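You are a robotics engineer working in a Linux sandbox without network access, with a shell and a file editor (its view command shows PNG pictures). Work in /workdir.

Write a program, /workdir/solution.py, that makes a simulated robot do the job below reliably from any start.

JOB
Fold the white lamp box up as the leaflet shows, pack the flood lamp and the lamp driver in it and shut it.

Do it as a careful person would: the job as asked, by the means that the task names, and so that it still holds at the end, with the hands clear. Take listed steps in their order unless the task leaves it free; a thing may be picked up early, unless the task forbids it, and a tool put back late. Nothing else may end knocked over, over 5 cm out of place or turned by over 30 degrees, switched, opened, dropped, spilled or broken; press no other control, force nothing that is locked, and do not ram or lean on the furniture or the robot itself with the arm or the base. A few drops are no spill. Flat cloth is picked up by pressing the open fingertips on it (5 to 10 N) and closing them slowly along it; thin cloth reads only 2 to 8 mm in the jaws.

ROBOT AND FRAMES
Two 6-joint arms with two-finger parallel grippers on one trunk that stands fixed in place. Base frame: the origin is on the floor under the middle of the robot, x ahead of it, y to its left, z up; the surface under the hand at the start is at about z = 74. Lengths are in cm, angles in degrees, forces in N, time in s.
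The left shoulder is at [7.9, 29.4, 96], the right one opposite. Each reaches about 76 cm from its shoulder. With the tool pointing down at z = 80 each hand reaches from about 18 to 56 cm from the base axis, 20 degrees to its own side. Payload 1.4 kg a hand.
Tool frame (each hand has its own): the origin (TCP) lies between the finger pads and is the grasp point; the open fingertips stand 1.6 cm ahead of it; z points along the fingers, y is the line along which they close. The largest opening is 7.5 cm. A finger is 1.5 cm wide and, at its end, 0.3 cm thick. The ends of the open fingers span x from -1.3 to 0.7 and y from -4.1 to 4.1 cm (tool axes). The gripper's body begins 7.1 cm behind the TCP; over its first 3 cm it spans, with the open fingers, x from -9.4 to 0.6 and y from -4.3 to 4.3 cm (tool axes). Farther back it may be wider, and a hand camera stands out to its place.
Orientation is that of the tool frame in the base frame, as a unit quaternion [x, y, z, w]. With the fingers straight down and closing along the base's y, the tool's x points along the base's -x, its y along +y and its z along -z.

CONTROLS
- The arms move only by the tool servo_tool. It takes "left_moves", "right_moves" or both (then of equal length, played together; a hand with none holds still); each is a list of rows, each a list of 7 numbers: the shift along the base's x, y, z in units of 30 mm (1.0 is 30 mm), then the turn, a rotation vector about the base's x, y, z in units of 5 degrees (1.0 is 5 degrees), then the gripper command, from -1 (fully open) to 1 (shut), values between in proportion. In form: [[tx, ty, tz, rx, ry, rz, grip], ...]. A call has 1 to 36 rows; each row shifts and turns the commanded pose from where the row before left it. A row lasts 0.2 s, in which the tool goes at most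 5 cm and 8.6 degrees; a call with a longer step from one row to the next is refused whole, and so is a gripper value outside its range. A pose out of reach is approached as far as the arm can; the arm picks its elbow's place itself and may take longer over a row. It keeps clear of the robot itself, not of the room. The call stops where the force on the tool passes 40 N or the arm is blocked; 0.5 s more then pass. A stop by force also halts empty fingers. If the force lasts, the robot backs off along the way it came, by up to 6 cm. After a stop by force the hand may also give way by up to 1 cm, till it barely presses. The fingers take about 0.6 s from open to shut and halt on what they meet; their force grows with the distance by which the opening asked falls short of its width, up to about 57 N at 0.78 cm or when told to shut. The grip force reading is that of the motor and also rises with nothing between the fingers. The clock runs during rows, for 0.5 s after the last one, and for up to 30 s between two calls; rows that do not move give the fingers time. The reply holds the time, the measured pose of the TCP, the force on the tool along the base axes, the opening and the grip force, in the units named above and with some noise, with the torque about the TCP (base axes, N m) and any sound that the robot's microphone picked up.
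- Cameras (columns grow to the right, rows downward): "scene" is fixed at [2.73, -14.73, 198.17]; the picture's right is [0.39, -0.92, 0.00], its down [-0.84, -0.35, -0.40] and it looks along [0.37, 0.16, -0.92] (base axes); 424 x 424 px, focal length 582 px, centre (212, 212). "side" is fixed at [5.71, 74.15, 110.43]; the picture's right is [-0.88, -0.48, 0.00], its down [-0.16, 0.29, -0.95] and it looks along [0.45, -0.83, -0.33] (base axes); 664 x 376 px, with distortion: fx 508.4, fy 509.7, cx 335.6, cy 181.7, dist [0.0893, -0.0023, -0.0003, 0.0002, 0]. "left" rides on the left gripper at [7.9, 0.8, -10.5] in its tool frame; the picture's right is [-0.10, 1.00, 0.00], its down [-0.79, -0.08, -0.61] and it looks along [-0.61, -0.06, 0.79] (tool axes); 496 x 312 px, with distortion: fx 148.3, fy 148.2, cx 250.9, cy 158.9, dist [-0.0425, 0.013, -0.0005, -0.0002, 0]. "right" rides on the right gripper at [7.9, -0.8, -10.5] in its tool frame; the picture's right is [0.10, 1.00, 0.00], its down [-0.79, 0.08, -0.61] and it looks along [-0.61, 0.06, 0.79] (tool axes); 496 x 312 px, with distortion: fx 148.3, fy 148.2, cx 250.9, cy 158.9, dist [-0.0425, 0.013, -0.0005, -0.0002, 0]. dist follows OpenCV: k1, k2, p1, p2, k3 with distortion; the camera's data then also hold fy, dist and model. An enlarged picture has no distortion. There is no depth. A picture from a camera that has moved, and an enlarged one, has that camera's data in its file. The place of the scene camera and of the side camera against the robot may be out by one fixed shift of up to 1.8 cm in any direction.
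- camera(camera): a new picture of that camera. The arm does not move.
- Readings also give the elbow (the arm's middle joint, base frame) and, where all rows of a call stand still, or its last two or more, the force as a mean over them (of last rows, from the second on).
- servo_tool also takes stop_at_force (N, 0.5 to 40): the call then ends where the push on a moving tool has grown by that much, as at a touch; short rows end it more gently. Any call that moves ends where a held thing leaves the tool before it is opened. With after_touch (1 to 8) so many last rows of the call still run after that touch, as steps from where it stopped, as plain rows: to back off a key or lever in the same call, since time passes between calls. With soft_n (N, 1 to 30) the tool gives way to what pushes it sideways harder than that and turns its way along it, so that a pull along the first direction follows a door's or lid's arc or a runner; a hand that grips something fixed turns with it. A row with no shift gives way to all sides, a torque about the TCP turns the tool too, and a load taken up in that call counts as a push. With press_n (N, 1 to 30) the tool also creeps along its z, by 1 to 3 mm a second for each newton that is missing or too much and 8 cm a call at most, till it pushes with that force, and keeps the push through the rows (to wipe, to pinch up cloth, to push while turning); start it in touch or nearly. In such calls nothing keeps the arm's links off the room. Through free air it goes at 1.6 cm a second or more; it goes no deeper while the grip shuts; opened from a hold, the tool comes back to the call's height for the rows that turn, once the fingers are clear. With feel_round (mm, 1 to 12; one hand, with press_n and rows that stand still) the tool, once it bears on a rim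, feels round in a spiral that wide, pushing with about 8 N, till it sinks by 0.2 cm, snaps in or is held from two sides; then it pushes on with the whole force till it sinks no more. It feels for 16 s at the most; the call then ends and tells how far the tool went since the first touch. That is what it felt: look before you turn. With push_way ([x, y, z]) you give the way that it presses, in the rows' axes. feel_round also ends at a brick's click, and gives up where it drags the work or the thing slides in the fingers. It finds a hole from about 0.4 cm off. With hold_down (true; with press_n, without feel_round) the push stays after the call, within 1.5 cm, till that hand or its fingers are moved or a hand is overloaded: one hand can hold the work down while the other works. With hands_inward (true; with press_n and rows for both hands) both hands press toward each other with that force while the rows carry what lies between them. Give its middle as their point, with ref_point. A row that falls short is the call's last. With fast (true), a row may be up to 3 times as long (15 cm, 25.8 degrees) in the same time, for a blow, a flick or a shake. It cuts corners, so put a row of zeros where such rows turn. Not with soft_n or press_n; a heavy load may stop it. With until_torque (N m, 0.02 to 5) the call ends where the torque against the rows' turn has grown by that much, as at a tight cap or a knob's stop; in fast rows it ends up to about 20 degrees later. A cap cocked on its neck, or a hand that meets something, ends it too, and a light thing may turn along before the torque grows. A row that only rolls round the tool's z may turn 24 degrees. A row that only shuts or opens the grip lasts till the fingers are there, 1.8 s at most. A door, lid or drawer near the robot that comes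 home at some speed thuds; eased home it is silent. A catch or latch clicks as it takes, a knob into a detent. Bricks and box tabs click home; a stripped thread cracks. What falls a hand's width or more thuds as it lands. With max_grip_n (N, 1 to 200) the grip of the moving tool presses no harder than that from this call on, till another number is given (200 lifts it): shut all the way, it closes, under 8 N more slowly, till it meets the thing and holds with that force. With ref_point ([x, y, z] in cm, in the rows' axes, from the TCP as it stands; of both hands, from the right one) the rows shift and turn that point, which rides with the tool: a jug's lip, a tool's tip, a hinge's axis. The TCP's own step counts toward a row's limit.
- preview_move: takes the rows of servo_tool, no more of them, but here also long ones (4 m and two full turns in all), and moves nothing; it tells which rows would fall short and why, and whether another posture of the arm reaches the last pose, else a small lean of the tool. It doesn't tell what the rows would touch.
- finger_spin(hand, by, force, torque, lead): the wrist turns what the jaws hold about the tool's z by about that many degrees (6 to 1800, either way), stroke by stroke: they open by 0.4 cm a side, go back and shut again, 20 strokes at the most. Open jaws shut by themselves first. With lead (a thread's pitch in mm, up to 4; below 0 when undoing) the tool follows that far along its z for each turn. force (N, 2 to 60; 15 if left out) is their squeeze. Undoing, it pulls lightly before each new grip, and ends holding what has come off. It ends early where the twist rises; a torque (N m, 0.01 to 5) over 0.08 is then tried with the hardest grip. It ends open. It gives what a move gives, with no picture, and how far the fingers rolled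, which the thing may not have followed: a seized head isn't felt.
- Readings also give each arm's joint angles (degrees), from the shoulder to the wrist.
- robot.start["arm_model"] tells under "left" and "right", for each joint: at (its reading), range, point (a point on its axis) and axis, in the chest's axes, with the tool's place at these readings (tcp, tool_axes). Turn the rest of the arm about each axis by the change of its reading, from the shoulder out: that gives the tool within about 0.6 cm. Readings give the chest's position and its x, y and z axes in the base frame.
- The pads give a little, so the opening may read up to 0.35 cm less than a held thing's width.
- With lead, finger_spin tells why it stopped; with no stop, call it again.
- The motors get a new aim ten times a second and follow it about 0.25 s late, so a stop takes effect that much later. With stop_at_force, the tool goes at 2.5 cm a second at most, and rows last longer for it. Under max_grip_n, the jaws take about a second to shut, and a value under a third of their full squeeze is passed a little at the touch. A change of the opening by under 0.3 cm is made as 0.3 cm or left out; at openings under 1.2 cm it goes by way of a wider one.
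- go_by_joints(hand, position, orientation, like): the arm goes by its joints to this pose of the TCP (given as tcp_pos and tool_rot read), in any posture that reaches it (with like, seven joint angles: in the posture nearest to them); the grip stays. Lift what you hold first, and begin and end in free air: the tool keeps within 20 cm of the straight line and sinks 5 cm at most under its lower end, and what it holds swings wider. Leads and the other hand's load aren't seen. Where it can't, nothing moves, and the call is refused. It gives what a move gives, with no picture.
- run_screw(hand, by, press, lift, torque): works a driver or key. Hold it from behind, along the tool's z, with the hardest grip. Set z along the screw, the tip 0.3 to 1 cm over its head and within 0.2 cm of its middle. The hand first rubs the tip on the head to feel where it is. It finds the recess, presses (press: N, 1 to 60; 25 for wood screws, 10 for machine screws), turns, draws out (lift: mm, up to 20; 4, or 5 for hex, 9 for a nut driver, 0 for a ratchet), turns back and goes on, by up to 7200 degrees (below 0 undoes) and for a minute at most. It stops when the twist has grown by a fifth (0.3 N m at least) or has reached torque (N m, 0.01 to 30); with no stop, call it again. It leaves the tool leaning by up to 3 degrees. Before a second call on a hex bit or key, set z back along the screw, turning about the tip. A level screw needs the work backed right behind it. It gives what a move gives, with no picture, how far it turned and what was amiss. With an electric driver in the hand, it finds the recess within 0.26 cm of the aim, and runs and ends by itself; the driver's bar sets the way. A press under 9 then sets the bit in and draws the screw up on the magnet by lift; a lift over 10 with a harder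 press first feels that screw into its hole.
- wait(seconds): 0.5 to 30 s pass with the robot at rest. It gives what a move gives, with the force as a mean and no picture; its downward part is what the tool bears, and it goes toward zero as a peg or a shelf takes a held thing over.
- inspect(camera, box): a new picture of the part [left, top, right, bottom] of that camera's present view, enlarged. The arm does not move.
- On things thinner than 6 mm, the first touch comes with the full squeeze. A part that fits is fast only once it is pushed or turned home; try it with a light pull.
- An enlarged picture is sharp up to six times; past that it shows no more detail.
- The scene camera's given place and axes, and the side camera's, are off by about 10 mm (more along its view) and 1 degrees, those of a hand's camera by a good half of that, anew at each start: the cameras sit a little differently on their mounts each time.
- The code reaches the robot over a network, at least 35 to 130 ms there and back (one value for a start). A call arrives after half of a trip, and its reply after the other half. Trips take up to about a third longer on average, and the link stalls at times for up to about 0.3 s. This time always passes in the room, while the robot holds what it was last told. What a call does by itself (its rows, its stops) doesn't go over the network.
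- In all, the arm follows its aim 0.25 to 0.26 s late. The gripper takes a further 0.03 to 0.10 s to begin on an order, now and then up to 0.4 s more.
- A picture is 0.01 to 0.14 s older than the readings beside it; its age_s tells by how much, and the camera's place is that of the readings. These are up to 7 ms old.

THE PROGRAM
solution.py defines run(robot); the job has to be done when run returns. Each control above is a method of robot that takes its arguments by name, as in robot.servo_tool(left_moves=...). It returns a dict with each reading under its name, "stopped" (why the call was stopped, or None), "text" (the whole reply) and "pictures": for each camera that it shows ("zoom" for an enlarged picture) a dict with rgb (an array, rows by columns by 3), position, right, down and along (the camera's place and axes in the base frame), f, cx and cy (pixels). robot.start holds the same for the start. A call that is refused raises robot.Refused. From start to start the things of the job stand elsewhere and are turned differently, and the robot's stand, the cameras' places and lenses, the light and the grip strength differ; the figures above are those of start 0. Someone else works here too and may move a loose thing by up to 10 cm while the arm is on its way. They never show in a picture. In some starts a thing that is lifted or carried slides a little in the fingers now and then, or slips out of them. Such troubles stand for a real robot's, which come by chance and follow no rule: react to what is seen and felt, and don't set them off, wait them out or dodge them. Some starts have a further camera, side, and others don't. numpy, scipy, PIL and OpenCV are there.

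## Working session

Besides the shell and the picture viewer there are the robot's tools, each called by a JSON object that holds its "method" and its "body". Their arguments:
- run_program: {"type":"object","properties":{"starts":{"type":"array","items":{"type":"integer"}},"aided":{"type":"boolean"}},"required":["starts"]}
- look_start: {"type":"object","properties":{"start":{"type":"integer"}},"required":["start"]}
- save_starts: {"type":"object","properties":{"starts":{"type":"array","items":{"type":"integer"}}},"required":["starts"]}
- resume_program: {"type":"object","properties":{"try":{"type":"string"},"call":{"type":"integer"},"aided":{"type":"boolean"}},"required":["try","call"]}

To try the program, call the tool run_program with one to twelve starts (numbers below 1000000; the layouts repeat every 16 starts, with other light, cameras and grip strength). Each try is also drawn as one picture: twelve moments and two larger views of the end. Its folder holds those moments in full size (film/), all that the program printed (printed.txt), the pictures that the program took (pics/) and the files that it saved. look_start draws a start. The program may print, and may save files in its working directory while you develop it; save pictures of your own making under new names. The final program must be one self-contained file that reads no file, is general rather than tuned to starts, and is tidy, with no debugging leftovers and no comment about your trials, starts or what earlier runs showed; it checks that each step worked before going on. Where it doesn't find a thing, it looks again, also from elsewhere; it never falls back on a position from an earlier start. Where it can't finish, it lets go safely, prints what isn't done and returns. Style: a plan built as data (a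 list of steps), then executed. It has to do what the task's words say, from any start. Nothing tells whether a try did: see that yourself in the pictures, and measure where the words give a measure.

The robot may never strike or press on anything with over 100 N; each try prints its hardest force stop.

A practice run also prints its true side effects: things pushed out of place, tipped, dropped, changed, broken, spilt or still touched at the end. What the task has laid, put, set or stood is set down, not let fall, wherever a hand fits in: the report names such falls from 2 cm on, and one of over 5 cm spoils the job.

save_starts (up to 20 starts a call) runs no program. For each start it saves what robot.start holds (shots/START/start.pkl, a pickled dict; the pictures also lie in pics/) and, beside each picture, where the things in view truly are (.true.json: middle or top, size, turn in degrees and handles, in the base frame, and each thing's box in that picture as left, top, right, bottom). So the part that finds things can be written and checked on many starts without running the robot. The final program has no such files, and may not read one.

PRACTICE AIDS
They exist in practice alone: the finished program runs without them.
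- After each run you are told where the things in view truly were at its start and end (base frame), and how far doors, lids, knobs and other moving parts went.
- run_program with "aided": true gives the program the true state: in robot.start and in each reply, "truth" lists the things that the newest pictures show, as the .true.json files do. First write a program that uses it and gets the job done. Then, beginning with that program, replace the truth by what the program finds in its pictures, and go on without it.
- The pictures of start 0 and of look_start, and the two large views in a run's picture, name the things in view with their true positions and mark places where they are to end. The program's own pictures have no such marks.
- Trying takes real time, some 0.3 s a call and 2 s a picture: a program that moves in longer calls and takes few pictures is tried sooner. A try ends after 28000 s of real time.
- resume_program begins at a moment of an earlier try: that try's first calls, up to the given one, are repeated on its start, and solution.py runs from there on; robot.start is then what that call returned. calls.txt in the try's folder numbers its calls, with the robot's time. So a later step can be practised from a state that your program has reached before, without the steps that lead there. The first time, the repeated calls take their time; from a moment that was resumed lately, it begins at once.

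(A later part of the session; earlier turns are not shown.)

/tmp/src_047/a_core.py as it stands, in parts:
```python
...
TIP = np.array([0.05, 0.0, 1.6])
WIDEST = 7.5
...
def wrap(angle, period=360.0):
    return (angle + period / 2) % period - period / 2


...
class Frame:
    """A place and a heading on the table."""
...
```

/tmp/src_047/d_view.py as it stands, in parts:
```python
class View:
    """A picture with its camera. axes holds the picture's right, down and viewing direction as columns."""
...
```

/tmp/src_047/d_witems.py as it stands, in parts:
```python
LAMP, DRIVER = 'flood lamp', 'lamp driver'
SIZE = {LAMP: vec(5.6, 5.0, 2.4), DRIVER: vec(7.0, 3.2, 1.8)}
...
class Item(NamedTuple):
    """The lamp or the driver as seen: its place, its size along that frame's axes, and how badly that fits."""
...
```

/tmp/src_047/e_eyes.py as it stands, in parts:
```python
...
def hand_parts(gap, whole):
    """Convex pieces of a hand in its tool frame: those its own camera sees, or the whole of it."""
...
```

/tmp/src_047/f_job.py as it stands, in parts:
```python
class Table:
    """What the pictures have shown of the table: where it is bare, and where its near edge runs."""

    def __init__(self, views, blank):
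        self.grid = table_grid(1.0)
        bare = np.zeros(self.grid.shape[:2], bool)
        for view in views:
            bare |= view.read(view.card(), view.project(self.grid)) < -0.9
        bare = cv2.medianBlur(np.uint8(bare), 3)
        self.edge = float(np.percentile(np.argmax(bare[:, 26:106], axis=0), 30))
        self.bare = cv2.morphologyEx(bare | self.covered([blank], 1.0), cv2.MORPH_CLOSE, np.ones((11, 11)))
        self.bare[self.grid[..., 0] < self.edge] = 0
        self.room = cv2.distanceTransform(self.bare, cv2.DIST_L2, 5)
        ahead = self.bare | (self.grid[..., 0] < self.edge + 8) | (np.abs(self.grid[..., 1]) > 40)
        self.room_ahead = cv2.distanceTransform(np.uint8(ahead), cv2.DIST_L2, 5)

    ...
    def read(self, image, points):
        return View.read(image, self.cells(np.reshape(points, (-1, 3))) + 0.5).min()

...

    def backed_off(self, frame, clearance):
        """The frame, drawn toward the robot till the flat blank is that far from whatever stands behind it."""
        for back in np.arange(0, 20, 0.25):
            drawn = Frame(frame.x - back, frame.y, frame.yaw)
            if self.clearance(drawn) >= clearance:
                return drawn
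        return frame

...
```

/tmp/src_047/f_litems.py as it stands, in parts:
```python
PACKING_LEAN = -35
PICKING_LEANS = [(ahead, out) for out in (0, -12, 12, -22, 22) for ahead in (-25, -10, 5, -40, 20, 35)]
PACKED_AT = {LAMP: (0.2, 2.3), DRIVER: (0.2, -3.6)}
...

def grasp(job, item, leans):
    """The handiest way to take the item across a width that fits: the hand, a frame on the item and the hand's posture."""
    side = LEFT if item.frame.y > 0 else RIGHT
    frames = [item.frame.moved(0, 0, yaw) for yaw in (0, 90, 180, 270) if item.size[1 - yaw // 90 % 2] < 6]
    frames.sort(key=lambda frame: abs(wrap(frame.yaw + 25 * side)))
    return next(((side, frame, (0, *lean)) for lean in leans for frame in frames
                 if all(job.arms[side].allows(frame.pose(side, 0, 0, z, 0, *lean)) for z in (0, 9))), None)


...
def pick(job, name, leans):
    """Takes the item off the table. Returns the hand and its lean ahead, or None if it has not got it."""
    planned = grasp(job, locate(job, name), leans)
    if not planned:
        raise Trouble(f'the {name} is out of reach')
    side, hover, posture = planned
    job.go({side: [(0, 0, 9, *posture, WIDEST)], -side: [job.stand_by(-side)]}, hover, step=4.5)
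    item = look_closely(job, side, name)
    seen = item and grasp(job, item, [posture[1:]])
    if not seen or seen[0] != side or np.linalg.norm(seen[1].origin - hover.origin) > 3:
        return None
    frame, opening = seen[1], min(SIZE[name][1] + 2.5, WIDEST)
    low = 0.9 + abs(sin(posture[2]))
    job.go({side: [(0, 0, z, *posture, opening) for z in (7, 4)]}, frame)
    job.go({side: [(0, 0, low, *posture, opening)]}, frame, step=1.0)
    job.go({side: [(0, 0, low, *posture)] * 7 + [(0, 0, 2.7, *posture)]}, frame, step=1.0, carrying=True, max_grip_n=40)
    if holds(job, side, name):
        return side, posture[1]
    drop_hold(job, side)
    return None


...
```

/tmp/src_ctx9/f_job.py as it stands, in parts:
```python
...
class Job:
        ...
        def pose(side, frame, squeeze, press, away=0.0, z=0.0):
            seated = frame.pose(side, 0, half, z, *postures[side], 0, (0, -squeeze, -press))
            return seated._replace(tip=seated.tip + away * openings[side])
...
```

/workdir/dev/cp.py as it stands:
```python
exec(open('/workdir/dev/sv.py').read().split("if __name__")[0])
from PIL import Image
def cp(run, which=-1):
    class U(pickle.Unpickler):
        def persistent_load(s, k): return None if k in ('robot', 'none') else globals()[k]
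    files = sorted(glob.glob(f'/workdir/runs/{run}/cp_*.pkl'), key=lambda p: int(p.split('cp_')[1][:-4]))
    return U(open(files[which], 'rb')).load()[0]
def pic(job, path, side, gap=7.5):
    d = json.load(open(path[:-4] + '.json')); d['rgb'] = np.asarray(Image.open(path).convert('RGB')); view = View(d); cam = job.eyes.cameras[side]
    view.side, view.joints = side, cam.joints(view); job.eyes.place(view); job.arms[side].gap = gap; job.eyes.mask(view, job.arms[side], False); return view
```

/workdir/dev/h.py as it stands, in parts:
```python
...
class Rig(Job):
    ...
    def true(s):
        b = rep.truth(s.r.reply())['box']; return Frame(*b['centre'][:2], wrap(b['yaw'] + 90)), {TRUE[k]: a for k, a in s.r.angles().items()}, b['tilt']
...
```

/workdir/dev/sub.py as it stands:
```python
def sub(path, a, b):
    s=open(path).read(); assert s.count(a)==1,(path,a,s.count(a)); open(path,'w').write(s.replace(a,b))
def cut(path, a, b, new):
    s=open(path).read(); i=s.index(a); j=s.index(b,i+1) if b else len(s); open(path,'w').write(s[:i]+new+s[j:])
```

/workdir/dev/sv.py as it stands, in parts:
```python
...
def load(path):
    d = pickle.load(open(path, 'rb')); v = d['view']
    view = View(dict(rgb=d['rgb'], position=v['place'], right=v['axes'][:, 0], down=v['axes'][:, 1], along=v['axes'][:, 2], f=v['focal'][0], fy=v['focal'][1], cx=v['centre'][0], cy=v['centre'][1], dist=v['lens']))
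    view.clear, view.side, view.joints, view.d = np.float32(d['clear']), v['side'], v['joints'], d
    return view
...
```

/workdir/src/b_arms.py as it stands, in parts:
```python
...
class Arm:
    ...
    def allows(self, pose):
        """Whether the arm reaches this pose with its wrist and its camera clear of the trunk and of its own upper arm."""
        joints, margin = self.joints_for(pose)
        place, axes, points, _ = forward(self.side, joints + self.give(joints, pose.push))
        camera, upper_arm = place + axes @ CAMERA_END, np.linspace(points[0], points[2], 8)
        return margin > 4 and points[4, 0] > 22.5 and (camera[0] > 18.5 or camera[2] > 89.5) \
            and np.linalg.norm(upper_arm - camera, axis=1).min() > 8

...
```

View /workdir/pics/m.png

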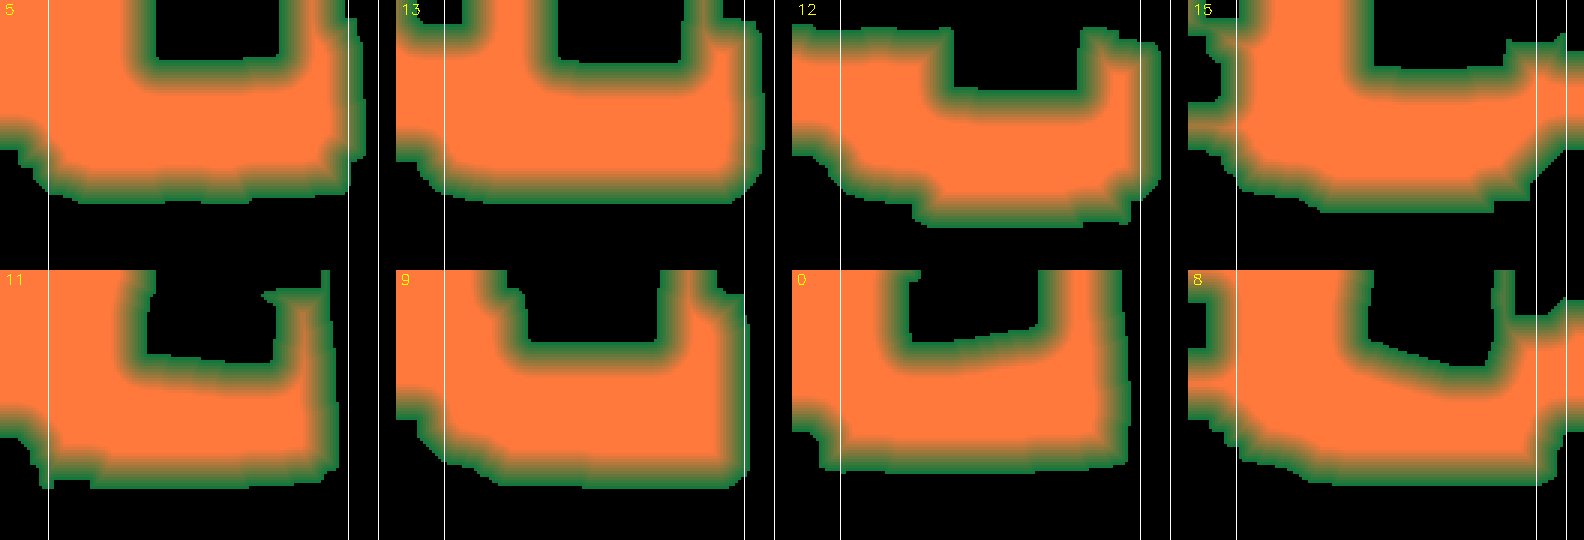

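```bash
cd /workdir; export OMP_NUM_THREADS=1; python - <<'E'
exec(open('dev/sub.py').read())
p='src/f_job.py'
sub(p,'''where it is bare, and where its near edge runs."""''','''where it is bare, and where its near edge and its ends are."""''')
sub(p,'''        self.room = cv2.distanceTransform(self.bare, cv2.DIST_L2, 5)
''','''        self.room = cv2.distanceTransform(self.bare, cv2.DIST_L2, 5)
        self.ends = self.grid[0, np.flatnonzero(self.bare[38:56].mean(axis=0) > 0.5)[[0, -1]], 1]
''')
sub(p,'''    def backed_off(self''','''    def clears(self, pose):
        """Whether the whole hand stays between the table's ends, where there may be a wall, and before what stands behind."""
        hand = (np.vstack(hand_parts(pose.gap, True)) - TIP) @ pose.axes.T + pose.tip
        return self.ends[0] + 1 < hand[:, 1].min() and hand[:, 1].max() < self.ends[1] - 1 and self.read(self.room_ahead, hand) > 0.5

    def backed_off(self''')
p='src/f_litems.py'
sub(p,'''    return next(((side, frame, (0, *lean)) for lean in leans for frame in frames
                 if all(job.arms[side].allows(frame.pose(side, 0, 0, z, 0, *lean)) for z in (0, 9))), None)
''','''    for lean in leans:
        for frame in frames:
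            poses = [frame.pose(side, 0, 0, z, 0, *lean, WIDEST) for z in (0, 9)]
            if all(job.arms[side].allows(pose) and job.table.clears(pose) for pose in poses):
                return side, frame, (0, *lean)
    return None
''')
E
cat > /tmp/t2.py <<'E'
exec(open('/workdir/dev/cp.py').read())
def ends(t): t.ends = t.grid[0, np.flatnonzero(t.bare[38:56].mean(axis=0) > 0.5)[[0, -1]], 1]
for s in range(16):
    run=next(r for r in (f'047_start{s}',f'045_start{s}',f'046_start{s}') if glob.glob(f'runs/{r}/cp_*'))
    job=cp(run,0); ends(job.table)
    T={}
    for f in glob.glob(f'shots/{s}/pics/*.true.json'):
        d=json.load(open(f)); d=d['things'] if isinstance(d,dict) else d
        for x in d: T[x['name']]=x
    out=[]
    for n in SIZE:
        it=Item(Frame(*T[n]['centre'][:2],T[n]['yaw']),SIZE[n],0)
        g=grasp(job,it,PICKING_LEANS); h=grasp(job,it,[(PACKING_LEAN,0)])
        out.append(f"{n[:5]} {T[n]['centre'][:2]} {'handy' if h else '     '} {g and (round(wrap(g[1].yaw)),g[2][1:])}")
    print(s,job.table.ends,*out)
E
python /tmp/t2.py
```

```text
0 [-47.  65.] flood [42.2, 34.8] handy (-65, (-25, 0)) lamp  [49.5, -24.1] handy (42, (-25, 0))
1 [-47.  65.] flood [54.2, 28.6] handy (-8, (-25, 0)) lamp  [54.9, -35.1] handy (-62, (-25, 0))
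2 [-53.  65.] flood [41.8, 35.8] handy (-38, (-25, 0)) lamp  [49.4, -25.0] handy (12, (-25, 0))
3 [-48.  65.] flood [40.8, 31.5] handy (-12, (-25, 0)) lamp  [44.3, -39.6] handy (-80, (-25, 0))
4 [-56.  65.] flood [42.3, 21.8] handy (-36, (-25, 0)) lamp  [29.7, -39.1] handy (-69, (-25, 0))
5 [-56.  65.] flood [41.4, 29.4] handy (-9, (-25, 0)) lamp  [54.8, -50.3]       (74, (35, -12))
6 [-57.  65.] flood [45.5, 28.2] handy (-37, (-25, 0)) lamp  [42.7, -39.7] handy (32, (-25, 0))
7 [-46.  65.] flood [33.9, 31.2] handy (-24, (-25, 0)) lamp  [35.1, -21.2] handy (-27, (-25, 0))
8 [-66.  65.] flood [47.3, 19.3] handy (-26, (-25, 0)) lamp  [44.1, -36.4] handy (-70, (-25, 0))
9 [-52.  65.] flood [30.5, 33.3] handy (78, (-25, 0)) lamp  [45.9, -33.2] handy (-62, (-25, 0))
10 [-52.  65.] flood [37.7, 33.8] handy (-5, (-25, 0)) lamp  [44.5, -26.8] handy (81, (-25, 0))
11 [-46.  65.] flood [22.6, 35.9]       (64, (5, 0)) lamp  [29.8, -20.9] handy (-42, (-25, 0))
12 [-57.  65.] flood [20.9, 25.4]       (74, (5, 0)) lamp  [24.5, -43.1]       (-32, (5, 0))
13 [-57.  65.] flood [36.1, 21.7] handy (-33, (-25, 0)) lamp  [56.2, -45.1]       (73, (5, -12))
14 [-46.  65.] flood [47.8, 21.9] handy (-20, (-25, 0)) lamp  [35.5, -28.2] handy (-15, (-25, 0))
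15 [-66.  65.] flood [42.6, 28.4] handy (-40, (-25, 0)) lamp  [55.9, -32.1] handy (60, (-25, 0))
```

```bash
cd /workdir; export OMP_NUM_THREADS=1; python - <<'E'
exec(open('dev/sub.py').read())
sub('src/f_litems.py',"(-25, -10, 5, -40, 20, 35)]","(-25, -10, 5, -40, 22)]")
E
cat >> /tmp/t2.py <<'E'
job=cp('047_start5',0); ends(job.table)
for n,ys in ((DRIVER,(-52,-48,-44,-40,-30,-20,-10,-2)),(LAMP,(2,10,20,30,40,48))):
  print(n,ys)
  for x in (17,20,24,28,34,42,50,55,58,61,64):
    print(x,' '.join(''.join('.' if grasp(job,Item(Frame(x,y,yaw),SIZE[n],0),PICKING_LEANS) else 'X' for yaw in range(0,180 if n==DRIVER else 90,22)) for y in ys))
E
python /tmp/t2.py | grep -E "^(5 |13 |lamp|flood|[0-9]+ [.X])"
```

```text
5 [-56.  65.] flood [41.4, 29.4] handy (-9, (-25, 0)) lamp  [54.8, -50.3]       (-106, (-40, 12))
13 [-57.  65.] flood [36.1, 21.7] handy (-33, (-25, 0)) lamp  [56.2, -45.1]       (73, (5, -12))
lamp driver (-52, -48, -44, -40, -30, -20, -10, -2)
17 XXXXXXXXX .....XXX. ......X.. ......... ......... ......... ......... .........
20 XX.XXXXXX ......XX. ......... ......... ......... ......... ......... .........
24 XX.XXXXXX ......XX. ......... ......... ......... ......... ......... .........
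28 XX.XXXXXX ......... ......... ......... ......... ......... ......... .........
34 XX.XXXXXX ......... ......... ......... ......... ......... ......... .........
42 XX.XXXXXX ......... ......... ......... ......... ......... ......... .........
50 XX.XXXXXX ......... ......... ......... ......... ......... ......... .........
55 XXXXXXXXX ......... ......... ......... ......... ......... ......... .........
58 XXXXXXXXX ......... ......... ......... ......... ......... ......... .........
61 XXXXXXXXX ..X...... ......... ......... ......... ......... ......... .........
64 XXXXXXXXX ..XX..... ......... ......... ......... ......... .....X... .....XX..
flood lamp (2, 10, 20, 30, 40, 48)
17 ..... ..... ..... ..... ..... .....
20 ..... ..... ..... ..... ..... .....
24 ..... ..... ..... ..... ..... .....
28 ..... ..... ..... ..... ..... .....
34 ..... ..... ..... ..... ..... .....
42 ..... ..... ..... ..... ..... .....
50 ..... ..... ..... ..... ..... .....
55 ..... ..... ..... ..... ..... .....
58 ..... ..... ..... ..... ..... .....
61 ..... ..... ..... ..... ..... .....
64 ..... ..... ..... ..... ..... .....
```

```bash
cd /workdir; python - <<'E'
exec(open('dev/sub.py').read())
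p='src/f_litems.py'
sub(p,"*lean, WIDEST) for z in (0, 9)]","*lean, opening_for(item)) for z in (0, 9)]")
sub(p,"def grasp(job","def opening_for(item):\n    return min(item.size[1] + 2.5, WIDEST)\n\n\ndef grasp(job")
sub(p,"frame, opening = seen[1], min(SIZE[name][1] + 2.5, WIDEST)","frame, opening = seen[1], opening_for(item)")
sub('src/f_job.py',"self.ends[0] + 1 < hand[:, 1].min() and hand[:, 1].max() < self.ends[1] - 1","self.ends[0] + 0.5 < hand[:, 1].min() and hand[:, 1].max() < self.ends[1] - 0.5")
E
ls shots/11/pics
```

```text
000_left.json
000_left.png
000_left.true.json
000_right.json
000_right.png
000_right.true.json
000_scene.json
000_scene.png
000_scene.true.json
000_side.json
000_side.png
000_side.true.json
```

{"method": "save_starts", "body": {"starts": [1000,1001,1002,1003,1004,1005,1006,1007,1008,1009,1010,1011,1012,1013,1014,1015,1016,1017,1018,1019]}}

```text
shots/1000: start.pkl, pics/000_scene.true.json, pics/000_right.true.json, pics/000_left.true.json, pics/000_side.true.json
shots/1001: start.pkl, pics/000_scene.true.json, pics/000_right.true.json, pics/000_left.true.json, pics/000_side.true.json
shots/1002: start.pkl, pics/000_scene.true.json, pics/000_right.true.json, pics/000_left.true.json, pics/000_side.true.json
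shots/1003: start.pkl, pics/000_scene.true.json, pics/000_right.true.json, pics/000_left.true.json, pics/000_side.true.json
shots/1004: start.pkl, pics/000_scene.true.json, pics/000_right.true.json, pics/000_left.true.json, pics/000_side.true.json
shots/1005: start.pkl, pics/000_scene.true.json, pics/000_right.true.json, pics/000_left.true.json, pics/000_side.true.json
shots/1006: start.pkl, pics/000_scene.true.json, pics/000_right.true.json, pics/000_left.true.json, pics/000_side.true.json
shots/1007: start.pkl, pics/000_scene.true.json, pics/000_right.true.json, pics/000_left.true.json, pics/000_side.true.json
shots/1008: start.pkl, pics/000_scene.true.json, pics/000_right.true.json, pics/000_left.true.json, pics/000_side.true.json
shots/1009: start.pkl, pics/000_scene.true.json, pics/000_right.true.json, pics/000_left.true.json, pics/000_side.true.json
shots/1010: start.pkl, pics/000_scene.true.json, pics/000_right.true.json, pics/000_left.true.json, pics/000_side.true.json
shots/1011: start.pkl, pics/000_scene.true.json, pics/000_right.true.json, pics/000_left.true.json, pics/000_side.true.json
shots/1012: start.pkl, pics/000_scene.true.json, pics/000_right.true.json, pics/000_left.true.json, pics/000_side.true.json
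shots/1013: start.pkl, pics/000_scene.true.json, pics/000_right.true.json, pics/000_left.true.json, pics/000_side.true.json
shots/1014: start.pkl, pics/000_scene.true.json, pics/000_right.true.json, pics/000_left.true.json, pics/000_side.true.json
shots/1015: start.pkl, pics/000_scene.true.json, pics/000_right.true.json, pics/000_left.true.json, pics/000_side.true.json
shots/1016: start.pkl, pics/000_scene.true.json, pics/000_right.true.json, pics/000_left.true.json, pics/000_side.true.json
shots/1017: start.pkl, pics/000_scene.true.json, pics/000_right.true.json, pics/000_left.true.json, pics/000_side.true.json
shots/1018: start.pkl, pics/000_scene.true.json, pics/000_right.true.json, pics/000_left.true.json, pics/000_side.true.json
shots/1019: start.pkl, pics/000_scene.true.json, pics/000_right.true.json, pics/000_left.true.json, pics/000_side.true.json
```

{"method": "save_starts", "body": {"starts": [1020,1021,1022,1023,1024,1025,1026,1027,1028,1029,1030,1031,1032,1033,1034,1035,1036,1037,1038,1039]}}

```text
shots/1020: start.pkl, pics/000_scene.true.json, pics/000_right.true.json, pics/000_left.true.json, pics/000_side.true.json
shots/1021: start.pkl, pics/000_scene.true.json, pics/000_right.true.json, pics/000_left.true.json, pics/000_side.true.json
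shots/1022: start.pkl, pics/000_scene.true.json, pics/000_right.true.json, pics/000_left.true.json, pics/000_side.true.json
shots/1023: start.pkl, pics/000_scene.true.json, pics/000_right.true.json, pics/000_left.true.json, pics/000_side.true.json
shots/1024: start.pkl, pics/000_scene.true.json, pics/000_right.true.json, pics/000_left.true.json, pics/000_side.true.json
shots/1025: start.pkl, pics/000_scene.true.json, pics/000_right.true.json, pics/000_left.true.json, pics/000_side.true.json
shots/1026: start.pkl, pics/000_scene.true.json, pics/000_right.true.json, pics/000_left.true.json, pics/000_side.true.json
shots/1027: start.pkl, pics/000_scene.true.json, pics/000_right.true.json, pics/000_left.true.json, pics/000_side.true.json
shots/1028: start.pkl, pics/000_scene.true.json, pics/000_right.true.json, pics/000_left.true.json, pics/000_side.true.json
shots/1029: start.pkl, pics/000_scene.true.json, pics/000_right.true.json, pics/000_left.true.json, pics/000_side.true.json
shots/1030: start.pkl, pics/000_scene.true.json, pics/000_right.true.json, pics/000_left.true.json, pics/000_side.true.json
shots/1031: start.pkl, pics/000_scene.true.json, pics/000_right.true.json, pics/000_left.true.json, pics/000_side.true.json
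shots/1032: start.pkl, pics/000_scene.true.json, pics/000_right.true.json, pics/000_left.true.json, pics/000_side.true.json
shots/1033: start.pkl, pics/000_scene.true.json, pics/000_right.true.json, pics/000_left.true.json, pics/000_side.true.json
shots/1034: start.pkl, pics/000_scene.true.json, pics/000_right.true.json, pics/000_left.true.json, pics/000_side.true.json
shots/1035: start.pkl, pics/000_scene.true.json, pics/000_right.true.json, pics/000_left.true.json, pics/000_side.true.json
shots/1036: start.pkl, pics/000_scene.true.json, pics/000_right.true.json, pics/000_left.true.json, pics/000_side.true.json
shots/1037: start.pkl, pics/000_scene.true.json, pics/000_right.true.json, pics/000_left.true.json, pics/000_side.true.json
shots/1038: start.pkl, pics/000_scene.true.json, pics/000_right.true.json, pics/000_left.true.json, pics/000_side.true.json
shots/1039: start.pkl, pics/000_scene.true.json, pics/000_right.true.json, pics/000_left.true.json, pics/000_side.true.json
```

```bash
cd /workdir; export OMP_NUM_THREADS=1; cat > /tmp/c1.py <<'E'
exec(open('/workdir/dev/cp.py').read())
import os
rows=[]
for s in list(range(16))+list(range(1000,1040)):
    st=pickle.load(open(f'shots/{s}/start.pkl','rb')); out=[]
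    for side in ('left','right'):
        v=View(st['pictures'][side]); w=np.percentile(v.light,97)
        white=v.light>0.7*w; g=v.green
        tab=g>0.14
        dark=(v.light<0.3*w)&(g<0.14)
        out+=[np.median(g[white]),np.percentile(g[white],90),np.median(g[tab]),np.median(g[dark]),w,np.mean(v.light>250)*100]
    rows.append([s]+out)
R=np.array(rows); np.set_printoptions(precision=3,suppress=True,linewidth=200)
A=np.vstack([R[:,1:7],R[:,7:]])
print('white med, white p90, table, dark, level, sat%'); print(np.percentile(A,[0,5,25,50,75,95,100],axis=0))
print(R[np.argsort(-R[:,[1,7]].max(axis=1))[:6]]); print(R[np.argsort(R[:,[3,9]].min(axis=1))[:4]]); print(R[11])
import json
for s in (1000,1016,1032,8):
    d=json.load(open(f'shots/{s}/pics/000_scene.true.json')); d=d['things'] if isinstance(d,dict) else d
    print(s,[(x['centre'],x['yaw']) for x in d if x['name'] in ('white lamp box','flood lamp','lamp driver')], pickle.load(open(f'shots/{s}/start.pkl','rb'))['left_tcp_pos'])
E
python /tmp/c1.py
```

```text
white med, white p90, table, dark, level, sat%
[[ -0.051  -0.037   0.225  -0.042 118.      0.   ]
 [ -0.035  -0.026   0.242  -0.03  136.      0.   ]
 [ -0.022  -0.013   0.258  -0.014 146.      0.   ]
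 [ -0.013  -0.006   0.269  -0.004 155.5     0.   ]
 [ -0.007   0.001   0.278   0.003 168.      0.   ]
 [  0.01    0.019   0.295   0.025 185.8     0.   ]
 [  0.024   0.033   0.299   0.04  237.      0.587]]
[[  11.       0.024    0.033    0.29     0.04   158.       0.      -0.014   -0.007    0.269   -0.008  152.       0.   ]
 [  14.       0.016    0.032    0.293    0.034  169.       0.      -0.013   -0.006    0.268   -0.006  163.       0.   ]
 [1003.      -0.015   -0.008    0.244   -0.006  237.       0.587    0.015    0.023    0.296    0.032  160.       0.   ]
 [1018.       0.012    0.02     0.281    0.028  145.       0.      -0.012   -0.005    0.278   -0.001  143.       0.   ]
 [1009.       0.01     0.028    0.295    0.025  164.       0.      -0.014   -0.009    0.256   -0.009  155.       0.   ]
 [1010.       0.01     0.018    0.288    0.024  159.       0.      -0.013   -0.007    0.264   -0.009  170.       0.   ]]
[[1033.      -0.051   -0.036    0.225   -0.037  181.       0.      -0.022   -0.014    0.276   -0.014  144.       0.   ]
 [  15.      -0.017   -0.011    0.261   -0.007  157.       0.      -0.04    -0.034    0.23    -0.039  192.       0.   ]
 [   6.      -0.034   -0.017    0.242   -0.027  167.       0.      -0.041   -0.037    0.24    -0.041  170.       0.   ]
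 [1014.      -0.023   -0.014    0.24    -0.016  161.       0.      -0.018   -0.013    0.258   -0.013  152.       0.   ]]
[ 11.      0.024   0.033   0.29    0.04  158.      0.     -0.014  -0.007   0.269  -0.008 152.      0.   ]
1000 [([33.7, -17.4, 74.1], 57.0), ([47.3, 19.3, 75.2], -116.0), ([44.1, -36.4, 74.9], 110.0)] [30.47, 38.49, 94.85]
1016 [([33.7, -17.4, 74.1], 57.0), ([47.3, 19.3, 75.2], -116.0), ([44.1, -36.4, 74.9], 110.0)] [30.49, 38.54, 94.77]
1032 [([33.7, -17.4, 74.1], 57.0), ([47.3, 19.3, 75.2], -116.0), ([44.1, -36.4, 74.9], 110.0)] [30.38, 38.42, 94.87]
8 [([33.7, -17.4, 74.1], 57.0), ([47.3, 19.3, 75.2], -116.0), ([44.1, -36.4, 74.9], 110.0)] [30.37, 38.44, 94.86]
```

```bash
cd /workdir && ls src dev runs | head -150 && wc -l src/*.py
```

```text
dev:
base.py
build.py
clr.py
cp.py
ctl.py
e1.py
e10.py
e11.py
e12.py
e13.py
e14.py
e15.py
e16.py
e17.py
e18.py
e19.py
e2.py
e20.py
e21.py
e22.py
e23.py
e24.py
e25.py
e26.py
e27.py
e28.py
e29.py
e3.py
e30.py
e31.py
e32.py
e32a.py
e33.py
e4.py
e5.py
e6.py
e7.py
e8.py
e9.py
h.py
kin.py
lg.py
mont.py
pnp.py
rep.py
replay.py
rp.py
steps.py
sub.py
sv.py
tk.py
tk_algo.py
tools.py
top.py
vw.py

runs:
002_start0
003_start0
004_start6
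005_start6
006_start6
007_start0
008_start0
009_start6
010_start6
011_start6
012_start6
013_start6
014_start6
015_start22
015_start6
016_start1
016_start14
016_start4
017_start13
017_start14
017_start6
018_start15
018_start9
019_start0
019_start9
020_start0
020_start12
021_start0
022_start0
023_start0
024_start0
025_start0
026_start0
027_start0
028_start0
029_start0
030_start0
031_start0
032_start0
033_start0
034_start0
035_start0
035_start14
035_start5
036_start0
037_start10
038_start0
039_start0
040_start0
040_start21
040_start3
041_start0
042_start0
043_start0
044_start0
045_start1
045_start10
045_start13
045_start14
045_start2
045_start4
045_start5
045_start7
046_start1
047_start0
047_start10
047_start11
047_start12
047_start13
047_start15
047_start3
047_start5
047_start6
047_start8
047_start9
048_start3

src:
a_core.py
b_arms.py
c_model.py
d_view.py
d_witems.py
e_eyes.py
e_track.py
f_job.py
f_kblank.py
f_litems.py
g_fold.py
h_shut.py
z_run.py
zz_run.py
   94 src/a_core.py
  193 src/b_arms.py
   85 src/c_model.py
  117 src/d_view.py
   55 src/d_witems.py
  126 src/e_eyes.py
  211 src/e_track.py
  156 src/f_job.py
   89 src/f_kblank.py
  151 src/f_litems.py
  289 src/g_fold.py
  105 src/h_shut.py
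   77 src/z_run.py
   22 src/zz_run.py
 1770 total
```

```bash
cd /workdir && cat src/a_core.py src/b_arms.py
```

```text
"""Fold a roll-end mailer box, pack the flood lamp and the lamp driver in it and shut it.

Lengths are in cm and angles in degrees. The box frame has its origin under the middle of the box's
floor, x toward the lid, y toward the left side wall and z up. Hand poses are written for the left
hand and are mirrored for the right one.
"""
import re
from contextlib import suppress
from functools import partial
from itertools import permutations
from typing import Callable, NamedTuple

import cv2
import numpy as np
from scipy.optimize import least_squares
from scipy.spatial.transform import Rotation

TABLE = 74.0
LEFT, RIGHT = 1, -1
NAME = {LEFT: 'left', RIGHT: 'right'}
DOWN = np.diag([-1.0, 1.0, -1.0])
TIP = np.array([0.05, 0.0, 1.6])
WIDEST = 7.5


class Trouble(Exception):
    """A step cannot be done."""


def vec(*values):
    return np.array(values, float)


def turn(x=0.0, y=0.0, z=0.0):
    """The rotation matrix of a rotation vector in degrees."""
    return Rotation.from_rotvec([x, y, z], degrees=True).as_matrix()


def turn_of(matrix):
    return Rotation.from_matrix(matrix).as_rotvec(degrees=True)


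def cos(angle):
    return np.cos(np.radians(angle))


def sin(angle):
    return np.sin(np.radians(angle))


def wrap(angle, period=360.0):
    return (angle + period / 2) % period - period / 2


def corners(xs, ys, zs):
    return np.array([(x, y, z) for x in xs for y in ys for z in zs], float)


class Pose(NamedTuple):
    """Where the fingertips are, how the hand is turned and opened, and the force with which it pushes."""
    tip: np.ndarray
    axes: np.ndarray
    gap: float = 0.0
    push: np.ndarray = np.zeros(3)

    def toward(self, other, share):
        axes = turn(*turn_of(other.axes @ self.axes.T) * share) @ self.axes
        return Pose(self.tip + (other.tip - self.tip) * share, axes, self.gap + (other.gap - self.gap) * share,
                    self.push + (other.push - self.push) * share)


class Frame:
    """A place and a heading on the table."""

    def __init__(self, x=0.0, y=0.0, yaw=0.0):
        self.x, self.y, self.yaw = float(x), float(y), float(yaw)
        self.origin, self.axes = vec(x, y, TABLE), turn(z=yaw)

    def to_base(self, points):
        return np.asarray(points, float) @ self.axes.T + self.origin

    def from_base(self, points):
        return (np.asarray(points, float) - self.origin) @ self.axes

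    def moved(self, x, y, yaw=0.0):
        """The frame that lies at this place and heading within this one."""
        return Frame(*self.to_base([x, y, 0])[:2], self.yaw + yaw)

    def pose(self, side, x, y, z, yaw=0.0, ahead=0.0, out=0.0, gap=0.0, push=(0, 0, 0)):
        """Fingertips at (x, y, z); the hand is turned by yaw and then leans ahead (+x) and out (+y)."""
        axes = self.axes @ turn(-side * out, ahead) @ turn(z=side * yaw) @ DOWN
        return Pose(self.to_base([x, side * y, z]), axes, gap, self.axes @ (vec(1, side, 1) * push))


FLANGE = np.array([4.36, 0.0, 16.64])
CAMERA_END = np.array([8.8, 0.0, -12.7])
UPPER_ARM, FOREARM, WRIST_LINK, FOREARM_BEND = 26.4, 25.22, 7.4, 13.76
JOINT_RANGE = np.array([[-148, 173], [-88, 118], [2, 175], [-88, 88], [2, 178], [-118, 118]])
STIFFNESS = np.array([80.0, 80.0, 80.0, 10.0, 10.0, 10.0])
FRICTION, LOAD_FRICTION = np.array([0.28, 0.12, 0.2, 0.8, 0.72, 0.72]), 0.18
SAG = np.array([0.0, 0.03, 0.05, 0.0, 0.0, 0.0])
SOFTNESS = np.array([0.2, 0.2, 0.13])


def forward(side, joints):
    """The tool's place and axes for six joint angles, and a point on and the way of each joint's axis."""
    swing = turn(z=-side * joints[0])
    base = vec(6, 30 * side, 96)
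    shoulder = base + swing @ vec(2, 0, 0)
    elbow = shoulder + swing @ turn(y=joints[1])[:, 2] * UPPER_ARM
    cuff = elbow + swing @ turn(y=joints[1] + joints[2] - FOREARM_BEND)[:, 2] * FOREARM
    link = swing @ turn(y=sum(joints[1:4]))
    wrist = cuff + link[:, 2] * WRIST_LINK
    axes = link @ turn(x=side * (90 - joints[4])) @ turn(z=-side * joints[5])
    ways = [vec(0, 0, -side), swing[:, 1], swing[:, 1], swing[:, 1], -side * link[:, 0], -side * axes[:, 2]]
    return wrist + axes @ FLANGE, axes, np.array([base, shoulder, elbow, cuff, wrist, wrist]), np.array(ways)


def inverse(side, place, axes):
    """The joint angles for a tool pose, and the margin in degrees by which the arm reaches it."""
    wrist = place - axes @ FLANGE - vec(6, 30 * side, 96)
    bearing = np.degrees(np.arctan2(wrist[1], wrist[0]))
    pitch, roll, spin = Rotation.from_matrix(turn(z=-bearing) @ axes).as_euler('YXZ', degrees=True)
    pitch %= 360
    far, high = np.hypot(*wrist[:2]) - 2 - WRIST_LINK * sin(pitch), wrist[2] - WRIST_LINK * cos(pitch)
    span = np.hypot(far, high)
    bend = np.degrees(np.arccos(np.clip((span ** 2 - UPPER_ARM ** 2 - FOREARM ** 2) / (2 * UPPER_ARM * FOREARM), -1, 1)))
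    shoulder = np.degrees(np.arctan2(far, high) - np.arctan2(FOREARM * sin(bend), UPPER_ARM + FOREARM * cos(bend)))
    elbow = bend + FOREARM_BEND
    joints = vec(-side * bearing, shoulder, elbow, pitch - shoulder - elbow, 90 - side * roll, -side * spin)
    margin = min(np.min(joints - JOINT_RANGE[:, 0]), np.min(JOINT_RANGE[:, 1] - joints), 4 * (UPPER_ARM + FOREARM - span))
    return joints, margin


class Arm:
    """One soft arm. It turns a wanted pose into a command that allows for joint errors, friction and load."""

    def __init__(self, side, reading):
        self.side, self.name = side, NAME[side]
        self.errors, self.trail = np.zeros(6), []
        self.note(reading)
        self.aim = self.pose()
        self.rest()
        self.unsure = False

    def note(self, reading):
        self.place = vec(*reading[self.name + '_tcp_pos'])
        self.axes = Rotation.from_quat(reading[self.name + '_tool_rot']).as_matrix()
        self.joints = inverse(self.side, self.place, self.axes)[0]
        self.gap, self.force = reading[self.name + '_finger_gap'], vec(*reading[self.name + '_wrist_force'])

    def pose(self):
        place, axes = forward(self.side, self.joints + self.errors)[:2]
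        return Pose(place + axes @ TIP, axes, self.gap)

    def rest(self):
        """After a stop the robot's command is about the measured pose."""
        self.aim = self.pose()._replace(gap=self.aim.gap)
        self.command, self.wanted, self.lead, self.unsure = (self.place, self.axes), self.joints, np.zeros(6), True

    def fall_short(self, far, angle):
        """After a row that was out of reach the command has fallen short by this much, in the way that the hand has."""
        place, axes = forward(self.side, self.joints + self.wanted - self.joints_for(self.aim)[0])[:2]
        shift, rotation = place - self.command[0], turn_of(axes @ self.command[1].T)
        shift, rotation = (part * size / max(np.linalg.norm(part), size, 1e-6) for part, size in ((shift, far), (rotation, angle)))
        self.command, self.unsure = (self.command[0] + shift, turn(*rotation) @ self.command[1]), True

    def correct(self, errors):
        """Takes over new joint errors, without moving."""
        place, axes = forward(self.side, self.joints_for(self.aim)[0] + errors)[:2]
        self.errors, self.aim = errors, self.aim._replace(tip=place + axes @ TIP, axes=axes)

    def joints_for(self, pose):
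        joints, margin = inverse(self.side, pose.tip - pose.axes @ TIP, pose.axes)
        return joints - self.errors, margin

    def allows(self, pose):
        """Whether the arm reaches this pose with its wrist and its camera clear of the trunk and of its own upper arm."""
        joints, margin = self.joints_for(pose)
        place, axes, points, _ = forward(self.side, joints + self.give(joints, pose.push))
        camera, upper_arm = place + axes @ CAMERA_END, np.linspace(points[0], points[2], 8)
        return margin > 4 and points[4, 0] > 22.5 and (camera[0] > 18.5 or camera[2] > 89.5) \
            and np.linalg.norm(upper_arm - camera, axis=1).min() > 8

    def give(self, joints, push):
        """How far the joints give way when the fingertips push with this force."""
        place, axes, points, ways = forward(self.side, joints)
        return np.degrees(np.cross(ways, place + axes @ TIP - points) @ push / 100 / STIFFNESS)

    def weight(self, joints):
        """How far the joints would give way to the arm's own weight."""
        place, axes, points, ways = forward(self.side, joints)
        masses = ((points[1:3].mean(axis=0), 1.3, 2), (points[2:4].mean(axis=0), 0.9, 3), (points[4], 0.7, 4), (place + axes @ vec(-3, 0, -9), 0.9, 6))
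        torques = sum(np.cross(ways, middle - points)[:, 2] * -9.81 * mass * (np.arange(6) < joints_before) for middle, mass, joints_before in masses)
        return np.degrees(torques / 100 / STIFFNESS)

    def rows(self, poses):
        """The rows of one call. What the command is after each is kept, since the call may end early."""
        self.trail = []
        return [self.row(pose) for pose in poses]

    def back_to(self, number):
        self.aim, self.wanted, self.command, self.lead = self.trail[number - 1]

    def row(self, pose):
        joints = self.joints_for(pose)[0]
        give, weight = self.give(joints, pose.push), self.weight(joints)
        wanted, friction = joints + give - SAG * weight, FRICTION + LOAD_FRICTION * np.abs(weight - give)
        self.lead = np.clip(self.lead + 5 * (wanted - self.wanted), -friction, friction)
        place, axes = forward(self.side, wanted + self.lead)[:2]
        shift, rotation = place - self.command[0], turn_of(axes @ self.command[1].T)
        self.aim, self.wanted, self.command = pose, wanted, (place, axes)
        self.trail.append((pose, wanted, self.command, self.lead))
        return [float(v) for v in (*shift / 3, *rotation / 5, np.clip(1 - 2 * pose.gap / WIDEST, -1, 1))]


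class Arms(dict):
    """Both arms, by side."""

    def __init__(self, robot):
        super().__init__({side: Arm(side, robot.start) for side in NAME})
        self.robot, self.reading, self.clicks = robot, robot.start, 0

    def call(self, control, **arguments):
        try:
            self.reading = getattr(self.robot, control)(**arguments)
        except self.robot.Refused as refusal:
            raise Trouble(f'the robot refused a move ({refusal})') from refusal
        for arm in self.values():
            arm.note(self.reading)
        self.clicks += self.reading['text'].count('click')
        return self.reading['text']

    def make_sure(self, arm):
        """In free air, a hand whose command is no longer known exactly is given it anew."""
        astray = np.linalg.norm(arm.pose().tip - arm.aim.tip) > 1.3
        if (arm.unsure or astray) and arm.aim.tip[2] > TABLE + 7.5 and not arm.aim.push.any() and arm.allows(arm.aim):
            place, axes = forward(arm.side, arm.wanted)[:2]
            with suppress(Trouble):
                self.call('go_by_joints', hand=arm.name, position=place.tolist(), like=np.insert(arm.wanted, 2, 0).tolist(),
                          orientation=Rotation.from_matrix(axes).as_quat().tolist())
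                arm.command, arm.lead, arm.unsure = (place, axes), np.zeros(6), False

    def rows_run(self, sides, text):
        """How many rows a call has run that was not stopped: a row that falls short is its last."""
        shortfalls = re.findall(r'(left|right) hand out of reach.*?row (\d+).*?short by ([\d.]+) cm and ([\d.]+)', text)
        count = max((int(row) for _, row, _, _ in shortfalls), default=len(self[next(iter(sides))].trail))
        for side in sides:
            self[side].back_to(count)
            for name, _, far, angle in shortfalls:
                if name == NAME[side]:
                    self[side].fall_short(float(far), float(angle))
        return count

    def move(self, ways, step=3.5, swing=7.0, carrying=False, **options):
        """ways: for each side a list of poses. The hands pass their n-th poses together.

        Card that slides out from between the fingers ends the move only if something is being carried.
        """
        for side in ways:
            self.make_sure(self[side])
        paths = {side: [self[side].aim] for side in ways}
        for k in range(max(map(len, ways.values()))):
            legs = {side: (paths[side][-1], way[min(k, len(way) - 1)]) for side, way in ways.items()}
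            count = int(np.ceil(max(max(np.linalg.norm(b.tip - a.tip + (b.push - a.push) * SOFTNESS) / step,
                                        np.linalg.norm(turn_of(b.axes @ a.axes.T)) / swing, 0.1) for a, b in legs.values())))
            for side, (a, b) in legs.items():
                paths[side] += [a.toward(b, n / count) for n in range(1, count + 1)]
        first = 1
        while first < len(next(iter(paths.values()))):
            rows = {NAME[side] + '_moves': self[side].rows(path[first:first + 36]) for side, path in paths.items()}
            every = np.array(sum(rows.values(), []))
            long_rows = np.linalg.norm(every[:, :3], axis=1).max() > 1.65 or np.linalg.norm(every[:, 3:6], axis=1).max() > 1.7
            text = self.call('servo_tool', **rows, **options, **({'fast': True} if long_rows else {}))
            if not self.reading['stopped']:
                first += self.rows_run(ways, text)
                continue
            holds = {side: [arm.aim] for side, arm in self.items() if side not in ways and arm.aim.push.any()}
            for arm in self.values():
                arm.rest()
            if holds:
                self.move(holds, step=1.0)
            slipped = re.search(r'row (\d+).*left the tool', text)
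            if carrying or not slipped:
                return False
            first += int(slipped[1])
        return True
```

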